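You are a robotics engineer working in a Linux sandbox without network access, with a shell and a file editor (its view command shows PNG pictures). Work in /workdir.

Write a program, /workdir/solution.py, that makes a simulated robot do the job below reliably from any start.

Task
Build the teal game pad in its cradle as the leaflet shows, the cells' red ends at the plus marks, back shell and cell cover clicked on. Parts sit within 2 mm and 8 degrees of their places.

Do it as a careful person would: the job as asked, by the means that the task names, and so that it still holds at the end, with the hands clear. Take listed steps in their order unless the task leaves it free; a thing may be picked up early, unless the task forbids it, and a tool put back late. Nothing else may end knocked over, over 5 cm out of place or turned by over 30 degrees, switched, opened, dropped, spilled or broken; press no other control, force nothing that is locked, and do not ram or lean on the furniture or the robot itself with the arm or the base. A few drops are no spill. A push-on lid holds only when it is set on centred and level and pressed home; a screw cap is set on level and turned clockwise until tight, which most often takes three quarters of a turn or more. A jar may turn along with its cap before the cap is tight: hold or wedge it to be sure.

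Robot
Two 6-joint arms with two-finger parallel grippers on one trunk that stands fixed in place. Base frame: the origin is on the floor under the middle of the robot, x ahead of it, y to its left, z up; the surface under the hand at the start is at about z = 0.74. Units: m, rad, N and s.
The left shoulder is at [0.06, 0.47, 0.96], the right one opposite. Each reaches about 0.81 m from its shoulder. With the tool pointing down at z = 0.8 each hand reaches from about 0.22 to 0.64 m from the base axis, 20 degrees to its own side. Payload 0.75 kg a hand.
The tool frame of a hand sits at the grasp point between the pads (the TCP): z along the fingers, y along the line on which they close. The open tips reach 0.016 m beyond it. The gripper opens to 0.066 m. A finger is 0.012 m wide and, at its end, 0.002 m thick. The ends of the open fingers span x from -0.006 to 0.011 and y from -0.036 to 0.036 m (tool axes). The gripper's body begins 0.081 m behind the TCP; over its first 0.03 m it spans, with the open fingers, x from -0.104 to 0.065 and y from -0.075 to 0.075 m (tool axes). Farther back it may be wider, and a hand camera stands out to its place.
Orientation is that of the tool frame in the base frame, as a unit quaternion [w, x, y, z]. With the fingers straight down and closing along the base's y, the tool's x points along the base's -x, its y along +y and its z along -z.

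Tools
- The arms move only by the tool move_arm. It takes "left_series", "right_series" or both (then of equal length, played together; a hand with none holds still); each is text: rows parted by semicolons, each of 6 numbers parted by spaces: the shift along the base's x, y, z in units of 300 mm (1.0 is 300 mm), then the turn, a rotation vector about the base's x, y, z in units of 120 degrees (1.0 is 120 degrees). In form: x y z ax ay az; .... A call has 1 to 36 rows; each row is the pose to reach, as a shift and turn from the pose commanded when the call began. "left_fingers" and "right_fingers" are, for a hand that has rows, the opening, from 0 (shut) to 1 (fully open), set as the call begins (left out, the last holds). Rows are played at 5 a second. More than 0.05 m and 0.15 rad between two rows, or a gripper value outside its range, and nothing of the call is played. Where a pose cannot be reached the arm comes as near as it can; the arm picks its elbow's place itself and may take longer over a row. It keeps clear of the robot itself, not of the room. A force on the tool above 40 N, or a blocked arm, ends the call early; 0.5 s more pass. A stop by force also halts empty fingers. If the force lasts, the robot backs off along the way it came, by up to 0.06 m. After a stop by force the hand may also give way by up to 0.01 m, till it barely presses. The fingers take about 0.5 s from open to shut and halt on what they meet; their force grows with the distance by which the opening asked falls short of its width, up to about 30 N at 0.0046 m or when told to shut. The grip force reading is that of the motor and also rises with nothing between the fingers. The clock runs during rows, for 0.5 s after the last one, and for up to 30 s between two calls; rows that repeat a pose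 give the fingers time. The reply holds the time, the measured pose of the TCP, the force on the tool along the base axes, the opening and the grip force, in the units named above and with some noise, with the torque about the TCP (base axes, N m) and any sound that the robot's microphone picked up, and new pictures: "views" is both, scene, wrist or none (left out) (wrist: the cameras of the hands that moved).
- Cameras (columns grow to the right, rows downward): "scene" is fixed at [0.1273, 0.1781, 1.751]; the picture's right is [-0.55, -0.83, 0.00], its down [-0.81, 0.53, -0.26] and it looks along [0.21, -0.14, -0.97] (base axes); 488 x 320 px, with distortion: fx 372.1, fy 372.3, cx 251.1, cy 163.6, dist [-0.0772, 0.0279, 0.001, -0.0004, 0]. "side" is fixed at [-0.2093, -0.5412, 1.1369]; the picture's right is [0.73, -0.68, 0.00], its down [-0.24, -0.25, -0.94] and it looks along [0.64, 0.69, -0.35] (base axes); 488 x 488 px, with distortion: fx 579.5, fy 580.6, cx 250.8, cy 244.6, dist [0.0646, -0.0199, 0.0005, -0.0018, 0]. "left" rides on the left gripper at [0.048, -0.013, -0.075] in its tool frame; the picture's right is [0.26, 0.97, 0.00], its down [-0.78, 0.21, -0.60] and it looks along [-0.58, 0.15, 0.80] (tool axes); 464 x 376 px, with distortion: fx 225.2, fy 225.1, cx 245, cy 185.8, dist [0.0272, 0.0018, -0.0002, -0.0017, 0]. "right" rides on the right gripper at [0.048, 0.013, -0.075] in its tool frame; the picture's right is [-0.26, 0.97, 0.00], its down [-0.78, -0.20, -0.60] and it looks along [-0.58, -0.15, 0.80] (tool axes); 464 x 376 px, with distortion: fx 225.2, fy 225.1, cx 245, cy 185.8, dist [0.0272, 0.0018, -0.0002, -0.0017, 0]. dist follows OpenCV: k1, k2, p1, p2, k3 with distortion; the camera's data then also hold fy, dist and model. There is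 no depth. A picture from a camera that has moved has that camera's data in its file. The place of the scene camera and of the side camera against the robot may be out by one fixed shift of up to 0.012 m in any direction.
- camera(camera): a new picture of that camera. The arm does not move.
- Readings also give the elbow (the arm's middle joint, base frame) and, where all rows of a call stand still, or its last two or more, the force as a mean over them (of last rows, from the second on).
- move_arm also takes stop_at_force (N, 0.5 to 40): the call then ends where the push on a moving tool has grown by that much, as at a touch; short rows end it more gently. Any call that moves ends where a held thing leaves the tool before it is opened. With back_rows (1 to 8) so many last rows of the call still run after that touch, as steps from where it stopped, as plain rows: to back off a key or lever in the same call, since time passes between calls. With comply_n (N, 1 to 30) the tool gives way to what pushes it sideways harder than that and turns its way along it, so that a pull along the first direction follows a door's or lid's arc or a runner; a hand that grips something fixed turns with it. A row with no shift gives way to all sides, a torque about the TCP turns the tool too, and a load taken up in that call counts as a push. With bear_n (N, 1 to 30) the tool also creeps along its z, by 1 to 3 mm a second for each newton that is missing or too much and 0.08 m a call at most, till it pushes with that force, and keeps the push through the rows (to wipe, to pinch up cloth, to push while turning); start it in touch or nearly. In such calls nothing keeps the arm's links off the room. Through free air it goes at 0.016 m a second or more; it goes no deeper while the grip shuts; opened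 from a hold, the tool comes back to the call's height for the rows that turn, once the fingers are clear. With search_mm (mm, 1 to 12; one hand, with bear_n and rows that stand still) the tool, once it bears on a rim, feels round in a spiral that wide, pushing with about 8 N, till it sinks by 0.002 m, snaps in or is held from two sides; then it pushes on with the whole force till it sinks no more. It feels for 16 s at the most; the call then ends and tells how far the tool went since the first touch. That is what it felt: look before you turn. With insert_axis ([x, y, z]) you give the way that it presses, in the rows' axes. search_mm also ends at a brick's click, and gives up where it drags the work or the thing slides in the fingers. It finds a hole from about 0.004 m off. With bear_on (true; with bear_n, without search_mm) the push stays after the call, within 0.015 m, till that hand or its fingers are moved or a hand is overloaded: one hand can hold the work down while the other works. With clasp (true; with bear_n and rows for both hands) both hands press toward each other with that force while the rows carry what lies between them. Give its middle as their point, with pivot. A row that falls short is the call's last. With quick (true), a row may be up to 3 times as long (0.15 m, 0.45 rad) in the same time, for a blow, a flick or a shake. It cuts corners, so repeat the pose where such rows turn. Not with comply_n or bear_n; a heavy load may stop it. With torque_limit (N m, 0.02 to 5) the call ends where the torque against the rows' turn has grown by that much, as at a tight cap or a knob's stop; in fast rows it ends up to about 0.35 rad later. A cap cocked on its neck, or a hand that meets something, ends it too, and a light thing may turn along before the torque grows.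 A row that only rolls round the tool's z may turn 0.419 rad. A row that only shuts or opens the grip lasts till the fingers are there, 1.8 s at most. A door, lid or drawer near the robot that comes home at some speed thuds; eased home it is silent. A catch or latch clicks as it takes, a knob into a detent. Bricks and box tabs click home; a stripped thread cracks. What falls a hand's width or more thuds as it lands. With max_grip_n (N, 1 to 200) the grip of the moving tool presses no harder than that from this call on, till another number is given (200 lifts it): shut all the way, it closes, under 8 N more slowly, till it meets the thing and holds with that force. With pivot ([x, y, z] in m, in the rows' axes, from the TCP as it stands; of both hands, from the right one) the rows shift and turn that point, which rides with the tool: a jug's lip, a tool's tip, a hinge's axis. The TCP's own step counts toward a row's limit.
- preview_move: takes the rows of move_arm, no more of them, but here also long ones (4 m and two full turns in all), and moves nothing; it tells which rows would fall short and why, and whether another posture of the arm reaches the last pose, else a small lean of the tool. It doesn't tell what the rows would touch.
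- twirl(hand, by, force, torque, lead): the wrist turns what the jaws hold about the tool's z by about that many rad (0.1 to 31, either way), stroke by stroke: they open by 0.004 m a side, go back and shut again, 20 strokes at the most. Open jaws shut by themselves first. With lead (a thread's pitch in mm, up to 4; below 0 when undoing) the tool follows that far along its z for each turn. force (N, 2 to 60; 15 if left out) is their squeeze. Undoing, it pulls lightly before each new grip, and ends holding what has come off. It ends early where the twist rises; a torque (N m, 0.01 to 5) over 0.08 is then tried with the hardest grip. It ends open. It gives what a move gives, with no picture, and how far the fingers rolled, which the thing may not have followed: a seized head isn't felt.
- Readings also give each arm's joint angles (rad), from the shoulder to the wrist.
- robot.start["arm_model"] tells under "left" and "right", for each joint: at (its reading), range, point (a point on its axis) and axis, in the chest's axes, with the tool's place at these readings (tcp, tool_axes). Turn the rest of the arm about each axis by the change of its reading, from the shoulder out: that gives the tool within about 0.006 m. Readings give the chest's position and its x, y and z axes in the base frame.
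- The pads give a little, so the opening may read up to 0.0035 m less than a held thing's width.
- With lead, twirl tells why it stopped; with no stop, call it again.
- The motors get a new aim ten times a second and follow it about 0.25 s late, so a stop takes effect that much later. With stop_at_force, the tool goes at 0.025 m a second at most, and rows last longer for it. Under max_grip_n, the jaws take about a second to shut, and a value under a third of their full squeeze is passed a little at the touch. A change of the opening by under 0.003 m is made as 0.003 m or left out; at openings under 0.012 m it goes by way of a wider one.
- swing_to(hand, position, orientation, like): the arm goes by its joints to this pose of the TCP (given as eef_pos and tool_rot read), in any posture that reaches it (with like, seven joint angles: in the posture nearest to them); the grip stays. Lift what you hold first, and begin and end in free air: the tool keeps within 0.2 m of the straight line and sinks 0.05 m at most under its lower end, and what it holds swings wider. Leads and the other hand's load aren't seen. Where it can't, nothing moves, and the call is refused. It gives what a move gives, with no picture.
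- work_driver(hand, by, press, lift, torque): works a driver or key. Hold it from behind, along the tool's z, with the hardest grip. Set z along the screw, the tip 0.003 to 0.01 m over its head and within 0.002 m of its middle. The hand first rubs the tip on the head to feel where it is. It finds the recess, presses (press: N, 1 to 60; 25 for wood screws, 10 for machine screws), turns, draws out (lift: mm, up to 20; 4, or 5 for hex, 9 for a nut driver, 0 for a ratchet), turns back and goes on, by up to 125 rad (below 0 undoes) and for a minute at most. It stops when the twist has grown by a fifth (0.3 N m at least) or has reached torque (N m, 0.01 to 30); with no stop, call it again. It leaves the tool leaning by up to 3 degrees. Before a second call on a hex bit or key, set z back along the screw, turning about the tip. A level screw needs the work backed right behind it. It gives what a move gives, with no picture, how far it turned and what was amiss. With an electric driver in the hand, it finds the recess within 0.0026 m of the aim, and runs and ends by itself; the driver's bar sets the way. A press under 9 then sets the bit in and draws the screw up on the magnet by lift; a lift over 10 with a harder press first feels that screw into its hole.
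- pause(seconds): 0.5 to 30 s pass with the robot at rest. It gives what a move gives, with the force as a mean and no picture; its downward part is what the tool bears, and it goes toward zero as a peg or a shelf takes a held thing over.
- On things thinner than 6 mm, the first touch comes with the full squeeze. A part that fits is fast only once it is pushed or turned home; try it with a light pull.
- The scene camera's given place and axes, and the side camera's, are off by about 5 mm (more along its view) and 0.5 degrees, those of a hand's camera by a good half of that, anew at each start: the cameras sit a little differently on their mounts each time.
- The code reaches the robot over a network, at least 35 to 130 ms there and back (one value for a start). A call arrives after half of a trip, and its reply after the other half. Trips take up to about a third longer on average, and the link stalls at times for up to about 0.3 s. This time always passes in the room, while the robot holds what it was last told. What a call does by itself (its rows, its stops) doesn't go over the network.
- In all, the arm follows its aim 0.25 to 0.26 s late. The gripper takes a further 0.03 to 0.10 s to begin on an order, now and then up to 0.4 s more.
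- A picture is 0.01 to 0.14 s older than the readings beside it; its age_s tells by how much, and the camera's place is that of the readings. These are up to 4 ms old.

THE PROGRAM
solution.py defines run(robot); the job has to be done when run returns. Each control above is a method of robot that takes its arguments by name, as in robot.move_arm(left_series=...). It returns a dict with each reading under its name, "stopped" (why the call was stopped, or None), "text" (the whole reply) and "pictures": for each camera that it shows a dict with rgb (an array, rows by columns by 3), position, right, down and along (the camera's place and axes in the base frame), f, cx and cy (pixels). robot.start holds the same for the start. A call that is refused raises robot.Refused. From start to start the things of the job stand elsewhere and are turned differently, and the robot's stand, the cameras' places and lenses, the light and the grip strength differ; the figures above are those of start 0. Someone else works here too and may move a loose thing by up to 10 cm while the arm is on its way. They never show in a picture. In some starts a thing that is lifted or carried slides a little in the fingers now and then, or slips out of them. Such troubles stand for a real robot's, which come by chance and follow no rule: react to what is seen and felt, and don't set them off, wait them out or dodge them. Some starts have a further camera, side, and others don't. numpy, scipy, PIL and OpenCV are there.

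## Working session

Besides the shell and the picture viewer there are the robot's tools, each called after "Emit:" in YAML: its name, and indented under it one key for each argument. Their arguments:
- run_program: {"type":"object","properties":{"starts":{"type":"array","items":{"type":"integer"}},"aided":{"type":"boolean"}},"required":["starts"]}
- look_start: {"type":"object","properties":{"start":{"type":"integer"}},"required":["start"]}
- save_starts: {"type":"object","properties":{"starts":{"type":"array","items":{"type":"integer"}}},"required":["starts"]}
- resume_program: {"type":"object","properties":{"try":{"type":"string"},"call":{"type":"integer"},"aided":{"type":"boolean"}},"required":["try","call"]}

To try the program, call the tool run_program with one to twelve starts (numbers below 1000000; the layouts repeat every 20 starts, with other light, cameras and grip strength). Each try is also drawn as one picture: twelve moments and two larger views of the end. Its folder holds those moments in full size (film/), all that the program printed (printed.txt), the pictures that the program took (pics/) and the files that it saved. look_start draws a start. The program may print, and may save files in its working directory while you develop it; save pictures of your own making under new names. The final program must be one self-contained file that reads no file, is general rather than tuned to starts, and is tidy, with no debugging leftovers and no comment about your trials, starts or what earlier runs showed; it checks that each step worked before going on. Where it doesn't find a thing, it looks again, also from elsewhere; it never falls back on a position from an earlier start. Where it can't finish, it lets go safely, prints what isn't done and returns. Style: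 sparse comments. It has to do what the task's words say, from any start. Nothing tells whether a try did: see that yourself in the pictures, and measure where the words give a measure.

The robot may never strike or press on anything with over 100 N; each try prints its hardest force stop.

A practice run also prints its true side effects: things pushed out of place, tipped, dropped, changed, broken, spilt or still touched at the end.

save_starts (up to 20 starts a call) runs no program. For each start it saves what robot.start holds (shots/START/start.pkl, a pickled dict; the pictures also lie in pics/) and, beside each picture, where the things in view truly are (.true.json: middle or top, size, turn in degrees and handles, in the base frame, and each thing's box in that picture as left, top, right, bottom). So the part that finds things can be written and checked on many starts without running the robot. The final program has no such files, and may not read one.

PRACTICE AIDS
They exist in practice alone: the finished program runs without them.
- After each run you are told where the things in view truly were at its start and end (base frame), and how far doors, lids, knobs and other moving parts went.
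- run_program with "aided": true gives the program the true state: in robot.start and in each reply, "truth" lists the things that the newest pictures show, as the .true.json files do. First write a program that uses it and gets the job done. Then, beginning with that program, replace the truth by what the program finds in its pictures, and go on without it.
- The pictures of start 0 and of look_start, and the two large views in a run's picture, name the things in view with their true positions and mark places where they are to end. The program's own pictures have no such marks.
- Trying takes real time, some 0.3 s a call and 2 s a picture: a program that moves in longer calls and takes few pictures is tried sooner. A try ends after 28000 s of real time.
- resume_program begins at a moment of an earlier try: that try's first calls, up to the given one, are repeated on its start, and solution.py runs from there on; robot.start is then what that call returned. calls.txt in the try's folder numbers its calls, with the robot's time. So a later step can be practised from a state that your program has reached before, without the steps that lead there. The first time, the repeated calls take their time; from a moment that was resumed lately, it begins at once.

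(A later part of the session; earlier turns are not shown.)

View /workdir/tmp/a.png

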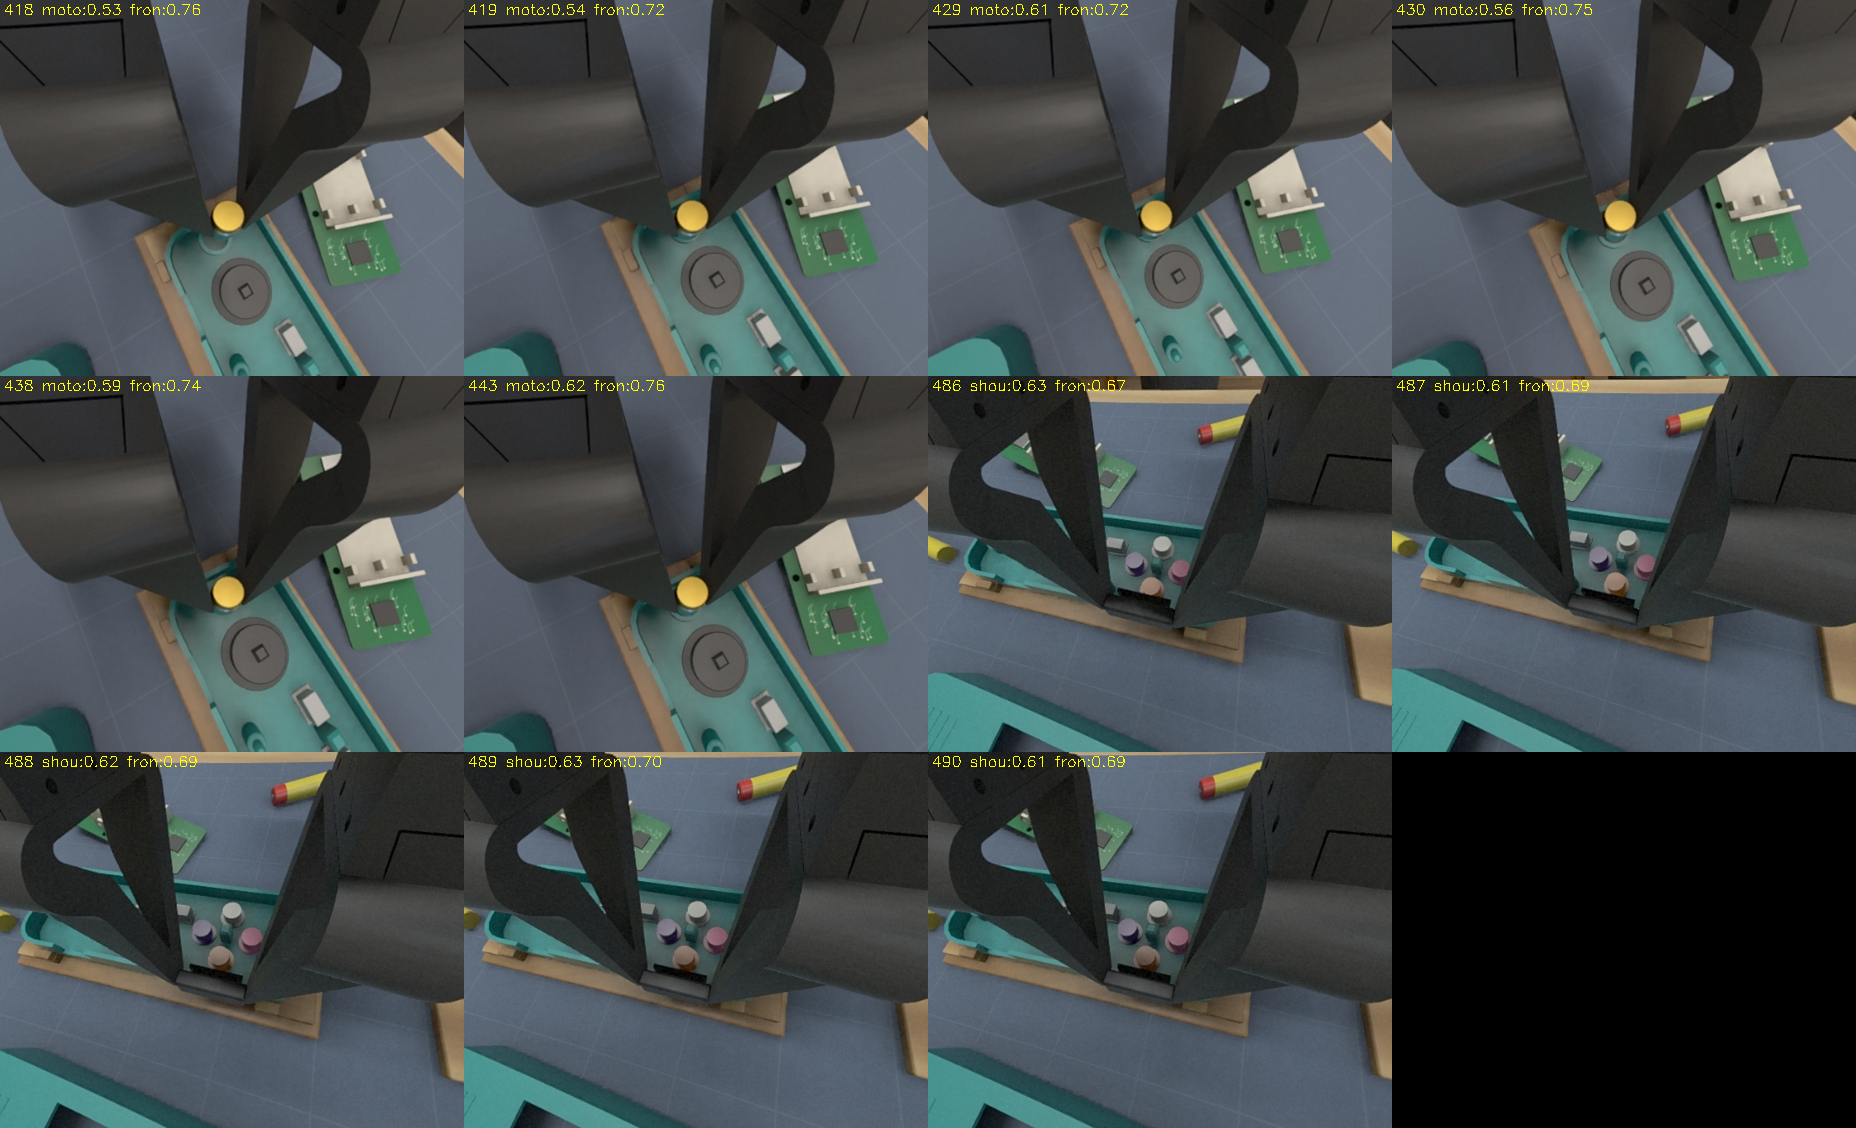

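```bash
cd /workdir && wc -l src/*.py dev/rec.py && cat src/i_job.py
```

```text
   226 src/a_geometry.py
   245 src/b_arm.py
   217 src/c_vision.py
    87 src/d_fingers.py
   190 src/e_parts.py
    46 src/f_calibration.py
   172 src/g_planning.py
   291 src/h_search.py
   578 src/i_job.py
    63 dev/rec.py
  2115 total


# ---------------------------------------------------------------- the job

SHELL_FLOOR = TABLE + 14.6
EMPTY = 0.8
OVERVIEW = ((270, 330, -15), (420, 330, -10), (540, 330, 5), (520, 130, 10), (420, 90, -10), (270, 90, -15))
SHELL_VIEWS = ((50, 10, 0, 210), (165, 10, 15, 180), (100, 0, -20, 160), (-20, -15, -15, 160), (-85, 0, 20, 170), (-160, 20, 0, 160))
CHECK_VIEWS = ((180, 27), (0, 38), (90, 36), (-90, 36))
SURVEY = ((150, 270), (0, 270), (-150, 270), (-150, 130), (-150, 0), (150, 130), (150, 0),
          (170, -140), (170, -280), (110, -390), (0, -270), (-20, -400), (-150, -400), (-150, -270), (-150, -140), (0, -140))


def slanted(azimuth, slant):
    return spin(Z * np.radians(azimuth)) @ spin(-Y * np.radians(slant)) @ -Z


def landmark(find):
    kind, T = find.thing.kind, settled(find.thing)
    return T, looseness(kind, T, 30, 0.5, 0.2, 10), [seen for seen in find.sightings if seen.support > 0.45]


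def repose(views):
    for view in views:
        view.pose = view.arm.tool_at(view.q) @ view.arm.mount


class Job:
    def __init__(self, robot):
        self.robot = robot
        self.arms = [Arm(robot, side) for side in ('left', 'right')]
        self.busy = self.front = self.mat = self.bare = self.grasp = self.width = None
        self.things, self.last_seen = [], {}

    # ------------------------------------------------------------ looking

    def use(self, arm):
        if self.busy not in (None, arm):
            self.busy.travel(self.busy.home)
        self.busy = arm

    def view_from(self, arm, T):
        self.use(arm)
        arm.travel(T, look=True, opening=FULL_GAP)
        return arm.picture

    def view_of(self, target, distance=160, ray=slanted(0, 12)):
        options = [(*viewpoint(arm, target, distance, ray), arm) for arm in self.arms]
        _, T, arm = min(options, key=lambda option: option[0] + 0.7 * (option[2] is not self.busy))
        return self.view_from(arm, T)

    def survey(self):
        """Calibrates the arms and cameras on the front shell and on the parts that it finds."""
        for arm in self.arms:
            arm.swing(arm.joints_for(arm.home))
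        views = []
        for arm in self.arms[::-1]:
            own = [self.view_from(arm, aimed((x, -arm.sign * y, 925), 0, lean)) for x, y, lean in OVERVIEW]
            arm.mount = measure_mount(own, arm.nominal_mount)
            for view in own:
                mask_fingers(view, arm.mount, view.gap)
            views += own
        repose(views)
        self.set_mat(views)
        shell = self.find_shell(views)
        for x, y in SURVEY:
            views.append(self.view_of(np.r_[self.mat + (x, y), TABLE], 190))
        balance(views, self.mat)
        self.things = [self.front, Thing(CRADLE, self.front.pose, local=np.eye(4))]
        marks = find_parts(views, self.mat, self.things, [[SQUARE, CELL, CROSS, MOTOR, KEYS['pink'], KEYS['purple']]])
        self.move_shell(calibrate(self.arms, [shell] + [landmark(find) for find in marks if find.score > 0.45])[0])
        trace('calib2', self.front.pose[:3, 3], heading(self.front.pose), [a.errors * 1000 for a in self.arms])  # dev
        repose(views)
        self.set_mat(views)
        groups = [[BACK], [BOARD, SQUARE, COVER], [NARROW, CELL, CROSS], [SHOULDER, MOTOR, MENU, *KEYS.values()]]
        for find in find_parts(views, self.mat, self.things, groups):
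            find.thing.sure = find.score > 0.46
            self.things.append(find.thing)
        dump(what='survey', mat=self.mat, front=self.front.pose, things=[(t.kind.name, t.pose) for t in self.things], arms=[(a.mount, a.errors) for a in self.arms])  # dev

    def set_mat(self, views):
        balance(views, self.arms[0].mat)
        self.mat, self.bare = find_mat(views)
        for arm in self.arms:
            arm.mat = self.mat

    def find_shell(self, views):
        """Looks at the front shell from all round with both hands and returns it as a landmark."""
        area = np.linalg.norm(BENCH - self.mat, axis=2) < 65
        spots = likely_spots(views, FRONT, [lifted(np.eye(4), SHELL_FLOOR - TABLE)], area, 1)
        if not spots:
            raise Setback('the front shell is not on the mat')
        T = expected = turned(Z, -90, spots[0][0][:3, 3])
        trace('mat', self.mat, 'shell', T[:3, 3])  # dev
        prior, seen = doubt(30, 0.5, 0.1, 5), []
        for arm in self.arms:
            outward = np.degrees(np.arctan2(*(T[:3, 3] - arm.shoulder)[1::-1]))
            for roll, lean, side, distance in SHELL_VIEWS * 2:
                count = sum(s.picture.arm is arm for s in seen)
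                if count == len(SHELL_VIEWS):
                    break
                ray = spin(Z * np.radians(outward)) @ spin(X * np.radians(side)) @ slanted(0, lean + 15)
                view = self.view_from(arm, viewpoint(arm, T[:3, 3], distance, ray, outward + roll)[1])
                views.append(view)
                guesses = [lifted(T, rise) @ turned(Z, yaw) for yaw in ((-9, -6, -3, 0, 3, 6, 9) if count < 3 else (0,))
                           for rise in ((-10, 0, 10) if count < 1 else (0,))]
                start = max((sweep(view, FRONT.shape, U, 40 if count < 2 else 12) for U in guesses), key=lambda item: item[0])[1]
                sighting = fit(view, FRONT.shape, start, doubt(30, 30, 10, 10), (6, 4, 3, 2, 1.5, 1, 0.8, 0.8))
                trace('shell', arm.side, sighting.support, sighting.count)  # dev
                if sighting.support > 0.45 and sighting.count > 150:
                    seen.append(sighting)
                    T, = calibrate(self.arms, [(expected, prior, seen)])
            if count < 3:
                raise Setback('the front shell cannot be made out')
        repose(views)
        self.front = Thing(FRONT, T, local=np.eye(4))
        trace('calib', T[:3, 3], heading(T), [a.errors * 1000 for a in self.arms])  # dev
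        return expected, prior, seen

    def move_shell(self, T):
        for thing in self.things:
            if thing.local is not None:
                thing.pose = T @ thing.local

    def sight(self, picture, thing, prior, radius=0.0, mean=None):
        others = screens(self.things, thing)
        start = sweep(picture, thing.kind.shape, thing.pose, radius, others)[1] if radius else thing.pose
        seen = fit(picture, thing.kind.shape, start, prior, (3, 2, 1.5, 1, 0.8, 0.8), others, thing.pose if mean is None else mean)
        shown(seen, thing)  # dev
        return seen

    def watch_base(self, arm, kind, radius=0.0):
        base = next(thing for thing in self.things if thing.kind is kind and thing.local is not None)
        wide, mean = doubt(3, 2, 0.3, 1), levelled(base.pose)
        seen = self.sight(arm.picture, base, wide if radius else doubt(0.7, 0.5, 0.2, 0.3), radius, mean)
        if seen.support < 0.52:
            seen = max(seen, self.sight(arm.picture, base, wide, 7, mean), key=lambda other: other.support + 0.04 * (other is seen))
        trace('   base', seen.support, seen.count, difference(seen.pose, base.pose) * [1, 1, 1, 57, 57, 57])  # dev
        if seen.support > 0.35 and seen.count > 50:
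            self.move_shell(seen.pose @ inverse(base.local))

    def watch_load(self, arm, loose=0.5):
        """Finds how the load sits between the fingers; tells whether that is still about as it was taken."""
        thing, axes, expected = arm.load, both(arm.tool[:3, :3]), arm.tool @ arm.hold
        if arm.gap < EMPTY:
            raise Setback(f'the {thing.kind.name} left the fingers')

        def sight(turn, slack, twist, radius):
            thing.pose = arm.tool @ turned(Y, turn, TIP) @ pose(-TIP) @ arm.hold
            prior = axes @ np.diag(np.r_[slack, 0.5, slack, np.radians([0.6, twist, 0.6])] ** -2.0) @ axes.T
            ray = np.r_[unit(thing.middle - arm.picture.pose[:3, 3]), 0, 0, 0]
            prior += looseness(thing.kind, thing.pose, 99, 99, 99, 99) + 40 * np.outer(ray, ray)
            return self.sight(arm.picture, thing, prior, radius)

        def slide(hold, grasp):
            return np.linalg.norm(difference(inverse(hold) @ pose(TIP), grasp @ pose(TIP)).reshape(2, 3), axis=1)

        def worth(seen):
            return seen.evidence - slide(inverse(arm.tool) @ seen.pose, inverse(arm.hold)) @ (0.4, 9)

        seen = sight(0, loose, 1, 0)
        if seen.support < 0.45:
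            wide = max(sight(0, 3, 1.5, 4), sight(0, 4, 1.5, 13), *(sight(turn, 4, 5, 13) for turn in (-12, 12, -25, 25)), key=worth)
            if worth(wide) > 1.15 * seen.evidence + 6 and wide.support > seen.support + 0.04:
                seen = wide
        trace('   held', seen.support, seen.count, axes.T @ difference(seen.pose, expected) * [1, 1, 1, 57, 57, 57])  # dev
        thing.pose = seen.pose if seen.support > thing.kind.clarity else expected
        arm.hold = inverse(arm.tool) @ thing.pose
        return seen.support > 0.24 and arm.holds(self.width) and (slide(arm.hold, self.grasp) < (3.5, 0.15)).all()

    def read_turn(self, thing):
        """The cross key shows its turn only by the square post on its back."""
        moment = 0
        for azimuth in (0, 120, 240):
            view = self.view_of(thing.middle, 125, slanted(azimuth, 13))
            seen = self.sight(view, thing, looseness(CROSS, thing.pose, 8, 0.5, 0.5, 1), 10)
            if seen.support > CROSS.clarity:
                thing.pose = seen.pose
                moment += squareness(view, seen.pose @ pose(17.5 * Z))
        trace('   turn', np.degrees(np.angle(moment)) / 4, abs(moment))  # dev
        thing.pose = thing.pose @ turned(Z, np.degrees(np.angle(moment)) / 4)

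    def forget(self, thing):
        self.things.remove(thing)
        self.last_seen[thing.kind] = thing.middle

    def seek(self, kind, tries):
        """Looks for a part close to where it was last, then round about, then over the whole bench."""
        last, turn = self.last_seen.pop(kind, None), CHANCE.uniform(0, 360)
        near = np.r_[self.mat if last is None else last[:2], TABLE]
        rounds = [(60, [(near, 150, slanted(turn + azimuth, 22)) for azimuth in (0, 120, 240)]),
                  (170, [(near + spin(Z * np.radians(turn + 60 * k)) @ X * 85, 170, slanted(turn, 12)) for k in range(6)]),
                  (999, [(np.r_[self.mat + at + CHANCE.uniform(-30, 30, 2), TABLE], 180, slanted(turn, 12)) for at in SURVEY])]
        rivals, views = (MENU, KEYS['white']) if kind in (MENU, KEYS['white']) else (kind,), []
        for radius, looks in rounds[2 * (last is None):]:
            views += [self.view_of(np.maximum(target, (TRUNK + 30, -999, 0)), *look) for target, *look in looks]
            balance(views, self.mat)
            area = search_area(self.mat, [thing for thing in self.things if thing.local is None])
            area *= np.linalg.norm(BENCH - near[:2], axis=2) < radius
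            finds = [find for rival in rivals for anyhow in (False, True) for find in search(views, rival, self.things, area, anyhow)]
            finds = [find for find in assign(finds, self.things, needed) if find.thing.kind is kind]
            trace('seek', kind.name, radius, *[f'{f.score:.2f}@{f.thing.middle.round()} up{f.thing.pose[2, 2]:.2f}' for f in finds[:3]])  # dev
            if finds and finds[0].score > max({60: 0.43, 170: 0.46, 999: 0.3}[radius] - 0.015 * tries, 0.27):
                finds[0].thing.sure = radius < 999 or finds[0].score > 0.5
                self.things.append(finds[0].thing)
                return finds[0].thing
        raise Setback(f'no {kind.name} is to be seen')

    def free_spots(self, thing):
        """Spots of bare mat with room for the thing and the fingers, each nearest to a handy place."""
        taken = cv2.blur(self.bare, (5, 5)) < 0.35
        taken |= (abs(BENCH - self.mat) > MAT / 2).any(2)
        for other in self.things:
            if other is not thing:
                taken[bench_cells(carry(other.pose, other.kind.shape.skin[0]))] = True
        room = PITCH * cv2.distanceTransform((~taken).astype(np.uint8), cv2.DIST_L2, 5)
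        spots = BENCH[room >= min(thing.kind.shape.radius + 18, 0.9 * room.max())]
        return [spots[np.linalg.norm(spots - handy, axis=1).argmin()] for handy in ((310, 0), (350, 150), (350, -150), (450, 260), (450, -260))]

    # ------------------------------------------------------------ handling

    def room(self, thing, tool, width):
        """The opening for which the fingers have room beside the thing."""
        return width + Relief([other for other in self.things if other is not thing], thing.middle).stroke(tool, width)

    def pick(self, plan):
        arm, thing, kind = plan.arm, plan.thing, plan.thing.kind
        self.use(arm)
        known = thing.pose = plan.pick @ inverse(plan.grasp)
        thing.local = None
        prior = looseness(kind, known, 8, *((2, 3) if kind is BOARD else (0.5, 0.5)), 8)
        top = carry(known, kind.shape.corners)[:, 2].max() - carry(plan.pick, TIP)[2]

        def look(radius):
            seen = self.sight(arm.picture, thing, prior, radius, known)
            trace('   see', seen.support, seen.count, difference(seen.pose, thing.pose) * [1, 1, 1, 57, 57, 57])  # dev
            if seen.support > kind.clarity and seen.count > 25:
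                thing.pose = seen.pose
            elif radius > 2:
                self.forget(thing)
                raise Setback(f'the {kind.name} is not where it was')
            return both(arm.tool[:3, :3]).T @ difference(thing.pose @ plan.grasp, arm.tool)

        opening = self.room(thing, plan.pick, plan.width)
        arm.travel(lifted(plan.pick, top + 28), look=True, opening=opening + 3, max_grip_n=kind.squeeze)
        look(10)
        if (np.linalg.norm(difference(thing.pose, known).reshape(2, 3), axis=1) > (7, 0.17)).any():
            return False
        for attempt in range(4):
            if attempt:
                arm.go(lifted(arm.tool, top + 14), 3, look=True)
                look(2)
            for height in (top + 8, top + 2.5, 0):
                arm.go(lifted(thing.pose @ plan.grasp, height), 4 if height > top + 5 else 1.5, free=height > 0, look=True, opening=opening)
                miss = look(2 * (height > top + 5))
            if (abs(miss[:3]) < np.array([1.2 + kind.shape.radius / 40, 2, 1.1]) * (1 + attempt / 4)).all():
                break
            trace('   miss', miss)  # dev
        arm.stay(6, opening=0)
        trace('   gap', arm.gap, plan.width, arm.reply[arm.side + '_grasp_force'], 'miss', miss * [1, 1, 1, 57, 57, 57])  # dev
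        if not arm.holds(plan.width) or abs(miss[2]) > 3:
            self.forget(thing)
            self.let_go(arm, max(arm.gap + 6, opening))
            raise Setback(f'the grip on the {kind.name} failed')
        arm.load, arm.hold = thing, nudged(inverse(plan.grasp), miss * (1, 0, 1, 0, 1, 0))
< truncated lines 278-322 >
...radius=0.0, why=''):
            if not self.watch_load(arm) and radius:
                raise Setback(f'the {thing.kind.name} slid in the fingers')
            self.watch_base(arm, step.base, radius)
            error = difference(thing.pose, self.front.pose @ seat)
            axes = np.c_[along, far, Z] if on_wall else np.c_[outward, across, Z]  # dev
            trace('  ERR' if not why else ' ' + why, thing.kind.name, np.r_[error[:3] @ axes, error[3:] * 57], arm.force @ axes)  # dev
            return error[2], np.linalg.norm(error[:2]), error[:3] @ far

        def wiggle(height, count):
            """A shoulder key is drawn against the wall and along it; other parts sway about the seat."""
            phase = np.arange(1, 33) / 32
            swell = np.sin(np.pi * phase) ** 0.6
            if on_wall:
                sways = (np.outer((3 + count) * swell * np.sin(6 * np.pi * phase), along)
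                         - np.outer((2.5 + 0.7 * count) * np.minimum(5 * phase, 1), far))
            else:
                sways = (np.outer((-1) ** count * (1 + 0.5 * count) * np.sin(2 * np.pi * phase), outward)
                         + np.outer((4 + count) * swell * np.sin(10 * np.pi * phase), across))
            twist = 0.07 * count if thing.kind is CROSS else min(0.05, 0.7 / thing.kind.shape.radius) * (thing.kind.turns != ROUND)
            turns = twist * (not on_wall) * swell * np.sin(7 * np.pi * phase)
            drops = (0.8 + 2.2 * phase) if on_wall else (1.8 + 1.7 * phase)
            tools = [tool(max(height - drop, step.slack - 2), *sway) for drop, *sway in zip(drops, sways, turns)]
            tools += [tool(max(height - drop, step.slack - 3), sways[-1] / 2) for drop in (3.8, 4.4)]
            arm.follow(list(arm.joints_for(np.array(tools))), free=False, look=True)

        def sink():
            height, stalls, entered = step.stroke + 1.5, 0, step.stroke - 0.9 if step.fit == 'tight' else 0.45 * step.stroke
            for _ in range(8):
                aim = height - 4 if height > step.slack + 4.5 else step.slack - 1
                sway = stalls or on_wall and 7.5 < height < 11
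                if sway:
                    wiggle(height, max(stalls, 1))
                else:
                    arm.go(tool(aim), 1, rest=2, free=False, look=True)
                before, (height, aside, beyond) = height, look(0, 'WIGGLE' if sway else 'LAND')
                stalls = 0 if height < (before - 1.2 if sway else aim + 1.4) else stalls + 1
                enough = entered if stalls or step.fit == 'tight' else step.slack + 1.2
                patience = 0 if step.fit == 'snap' or on_wall and height > 11 and beyond < 0.3 else 2
                if height < enough or stalls > patience or aside > 3.8:
                    break
            for newtons in (15, 23, 31) if step.fit == 'tight' and height < step.stroke - 0.3 and aside < 1.8 else ():
                arm.go(tool(max(height - 4, -1)), 1, free=False)
                arm.push(newtons, look=True)
                height, aside, _ = look(0, 'PUSH')
                if not 1.2 < height < entered:
                    break
            return aside < 3 and (step.fit == 'snap' or height < max(entered, 0.6 * step.stroke))

        if thing.kind is BACK:
            arm.travel(tool(30, -50 * X), look=True)
            look(5)
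        arm.travel(tool(step.stroke + 22), look=True)
        look(0 if thing.kind is BACK else 5)
        for attempt in range(5):
            if attempt:
                arm.relax()
                arm.go(lifted(arm.tool, 8), 2, free=False)
                arm.go(tool(step.stroke + 14), 3, look=True)
                look(3)
            for height in (9, 5, 1.5):
                arm.go(tool(step.stroke + height), 4 if height > 5 else 1.5, look=True)
                look()
            if sink():
                return
        raise Setback(f'the {thing.kind.name} does not go in')

    def press(self, thing, newtons, whim):
        """Presses straight down on the middle of a part with the fingertips."""
        kind, anyhow = thing.kind, range(0, 360, 15)
        top = np.r_[thing.middle[:2], carry(thing.pose, kind.shape.corners)[:, 2].max() + 2.5]
        yaws, opening = {BACK: ((90, 270), FULL_GAP), CELL: ((0, 180), 4), COVER: (anyhow, 28), SQUARE: (anyhow, 16),
                         NARROW: ((90, 270), 16), SHOULDER: ((90, 270), 4)}.get(kind, (anyhow, 3))
        tools = np.array([aimed(top, heading(self.front.pose) + yaw, lean) @ turned(X, side) @ pose(-TIP)
                          for yaw in yaws for lean in range(-40, 41, 4) for side in ((-20, -10, 0, 10, 20) if opening < 5 else (0,))])
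        costs = np.array([strain(arm, lifted(tools, -20)) + strain(arm, lifted(tools, 40)) + 30 * tools[:, 2, 2] + (arm is not self.busy) for arm in self.arms])
        which, k = np.unravel_index((costs + whim * CHANCE.random(costs.shape)).argmin(), costs.shape)
        arm, local = self.arms[which], inverse(self.front.pose) @ tools[k]
        dip = top[2] - carry(tools[k], on_fingers(finger_section(TIP[2]), opening))[..., 2].min()
        self.use(arm)
        arm.travel(lifted(tools[k], dip + 25), look=True, opening=opening)
        self.watch_base(arm, {CELL: BOARD, BACK: BACK, COVER: BACK}.get(kind, FRONT), 4)
        for height in (10, 4, -1.5):
            arm.go(lifted(self.front.pose @ local, height + dip * (kind is not CELL)), 1.5 + height / 4 * (height > 0), free=height > 0)
        trace(' PRESS', kind.name, arm.side, angle(tools[k][:3, 2], -Z), dip)  # dev
        with contextlib.suppress(Setback):
            arm.push(newtons)
        arm.travel(lifted(tools[k], dip + 30), look=True)

    def locate(self, view, base):
        """The view with its camera's pose in the shell's frame, as the base in the picture tells it."""
        self.watch_base(view.arm, base, 4)
        return view, inverse(self.front.pose) @ view.pose

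    def misfit(self, thing, step, cameras):
        """Measures a part in the views; tells how far it is off its pose, in units of what may pass."""
        kind, others = thing.kind, screens(self.things, thing)
        for view, camera in cameras.items():
            view.pose = self.front.pose @ camera
        balance(list(cameras), self.mat)
        views = list(cameras) if len(cameras) <= 5 else ranked(list(cameras), thing.middle, kind.shape.radius, others)[:5]
        find = max((examine(views, kind, lifted(thing.pose, rise * step.stroke), others, 3, 5) for rise in (0, 0.5, 1)), key=lambda find: find.score)
        error = both(self.front.pose[:3, :3]).T @ difference(*(T @ pose(kind.shape.middle) for T in (find.thing.pose, thing.pose)))
        trace(' CHECK', kind.name, find.score, error * [1, 1, 1, 57, 57, 57], [round(float(s.support), 2) for s in find.sightings])  # dev
        dump(what='check', kind=kind.name, error=error, score=find.score, cameras=list(cameras.values()))  # dev
        return find, error / np.r_[1.6, 1.6, 1.5, np.radians([11 if kind is SHOULDER else 6, 6, 6])]

    def inspect(self, thing, step, seat):
        """Looks at a part in its seat from several sides and returns its misfit."""
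        thing.pose, thing.local, thing.sure = self.front.pose @ seat, seat, False
        cameras = dict([self.locate(self.busy.picture, step.base)])
        for pair in (CHECK_VIEWS[:2], CHECK_VIEWS[2:]):
            cameras.update(self.locate(self.view_of(thing.middle, 125, slanted(*look)), step.base) for look in pair)
            find, error = self.misfit(thing, step, cameras)
            if find.score > 0.45 and (np.delete(abs(error), [2] * (step.fit == 'snap')) < 0.75).all():
                break
        if find.score < 0.3:
            self.forget(thing)
            raise Setback(f'the {thing.kind.name} is not in its seat')
        thing.pose, thing.local, thing.sure = find.thing.pose, inverse(self.front.pose) @ find.thing.pose, True
        return error

    def review(self, kinds):
        """Makes sure that the seated parts of these kinds are still in place, before another one hides them."""
        trace('REVIEW')  # dev
        cameras = dict(self.locate(self.view_of(carry(self.front.pose, (x, 5, 0)), 135, slanted(*look)), FRONT)
                       for x in (-45, 45) for look in CHECK_VIEWS)
        for thing in [thing for thing in self.things if thing.step and thing.kind in kinds]:
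            find, error = self.misfit(thing, thing.step, cameras)
            if find.score < 0.25 or (abs(error) > 1.15).any():
                step, thing.step = thing.step, None
                self.view_of(thing.middle, 125)
                self.secure(thing, step, thing.local, self.snaps)

    def secure(self, thing, step, seat, snaps):
        """Checks the part in its seat, and presses it home where it lies true but high, or has not clicked."""
        for attempt in itertools.count():
            if step.fit == 'snap' and self.snaps > snaps:
                break
            error = self.inspect(thing, step, seat)
            if (abs(error) < 1).all() and (step.fit != 'snap' or attempt == 3):
                break
            entered = 1.5 * error[2] < step.stroke + {'loose': -1, 'tight': 0, 'snap': 2.5}[step.fit]
            if attempt == (1 if step.fit == 'loose' else 3) or thing.kind is BOARD or not entered or abs(np.delete(error, 2)).max() > 1.4:
                raise Setback(f'the {thing.kind.name} does not sit right')
            self.press(thing, 11 if step.fit == 'loose' else 35, 3 * attempt)
        thing.step, thing.local = step, seat
        self.move_shell(self.front.pose)

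    @property
    def snaps(self):
        return sum(arm.snaps for arm in self.arms)

    def place(self, plan, step):
        arm, thing, snaps = plan.arm, plan.thing, self.snaps
        goal = lifted(inverse(self.front.pose) @ plan.put @ inverse(plan.grasp), -step.slack)
        self.insert(arm, step, goal)
        self.let_go(arm, self.room(thing, arm.tool, plan.width))
        self.secure(thing, step, step.nearest_seat(goal), snaps)

    def plan(self, thing, step, detour, whim):
        return plan_transfer(self.arms, self.things, thing, step.goals(self.front.pose), self.free_spots(thing), detour, whim)

    def relay(self, plan):
        fallen = plan.thing.kind.tumble(plan.pick @ inverse(plan.grasp)) > FALLEN
        self.put_down(plan.arm, plan.put @ inverse(plan.grasp))
        if fallen:
            self.forget(plan.thing)

    def clear_away(self, things):
        """Moves the first of these loose things that can be moved to a free spot."""
        for thing in things:
            plan = self.plan(thing, next(step for step in STEPS if step.kind is thing.kind), -99, 1)
            told(plan)  # dev
            if np.isfinite(plan.cost) and not plan.seats:
                if self.pick(plan):
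                    self.relay(plan)
                return

    def fetch(self, step, tries):
        """Looks for a part that is missing; it may lie in its seat, or under the board."""
        try:
            thing = self.seek(step.kind, tries)
        except Setback:
            self.clear_away([thing for thing in self.things if thing.kind is BOARD and not thing.step and thing.middle[2] > TABLE + 10])
            raise
        seat = step.nearest_seat(inverse(self.front.pose) @ thing.pose)
        if (abs(difference(self.front.pose @ seat, thing.pose)) < (3, 3, step.stroke + 3, 0.3, 0.3, 0.3)).all():
            self.secure(thing, step, seat, self.snaps)

    def advance(self, step, tries, setbacks):
        """Takes a part one leg nearer to its seat."""
        loose = [thing for thing in self.things if thing.kind is step.kind and not thing.step]
        if not loose or step.kind in self.last_seen:
            return self.fetch(step, tries)
        loose = [thing for thing in loose if (abs(carry(inverse(self.front.pose), thing.middle)) < (95, 45, 99)).all()] or loose
        if step.kind is CROSS and loose[0].sure and loose[0].pose[2, 2] > 0.9:
            self.read_turn(loose[0])
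        plan = min((self.plan(thing, step, 3 + setbacks, 0.5 * setbacks) for thing in loose), key=lambda plan: plan.cost + 3 * (not plan.thing.sure))
        told(plan)  # dev
        if not plan.thing.sure:
            self.forget(plan.thing)
        elif not np.isfinite(plan.cost):
            self.clear_away(neighbours(self.things, plan.thing))
            self.forget(plan.thing)
            raise Setback(f'the {step.kind.name} cannot be reached')
        elif self.pick(plan):
            self.place(plan, step) if plan.seats else self.relay(plan)

    def recover(self):
        """Leaves the working hand empty, with its load put down or noted as lost."""
        arm = self.busy
        arm.stay(6)
        if arm.gap > EMPTY:
            self.set_aside(arm)
        else:
            arm.load.pose = arm.tool @ arm.hold
            self.forget(arm.load)
            self.let_go(arm, self.width + 4)

    def open_steps(self):
        return [step for step in STEPS if not any(thing.step is step for thing in self.things)]

    def build(self):
        tries, setbacks, reviewed = dict.fromkeys(STEPS, 0), dict.fromkeys(STEPS, 0), set()
        while self.open_steps() and tries[step := self.open_steps()[0]] < 18:
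            checkpoint(self)  # dev
            try:
                if self.busy.load:
                    self.recover()
                if step.hides and step not in reviewed:
                    self.review(step.hides)
                    reviewed.add(step)
                self.advance(step, tries[step], setbacks[step])
            except (Setback, self.robot.Refused) as setback:
                print(f'{step.kind.name}: {setback}')
                trace('SETBACK', setback)  # dev
                setbacks[step] += 1
                if setbacks[step] > 4: break  # dev
            tries[step] += 1

    def finish(self):
        """Lets go and takes the hands clear."""
        for arm in sorted(self.arms, key=lambda arm: arm is not self.busy):
            for _ in range(3):
                with contextlib.suppress(Setback, self.robot.Refused):
                    if arm.load:
                        self.recover()
                    arm.travel(arm.home)
                    break


def run(robot):
    robot = Recorder(robot)  # dev
    job = Job(robot)
    if restore(job): job.survey = lambda: 0  # dev
    skip_steps()  # dev
    for _ in range(3):
        try:
            job.survey()
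        except (Setback, robot.Refused) as setback:
            print(f'survey: {setback}')
        else:
            job.build()
            break
    job.finish()
    left = [step.kind.name for step in job.open_steps()]
    print('Not done: ' + ', '.join(left) if left else 'The game pad is built.')
    print('real', round(time.time() - _T0), 'cpu', round(time.process_time()), 'sim', job.busy.reply['clock'], 'MB', __import__('resource').getrusage(0).ru_maxrss // 1024)  # dev
```

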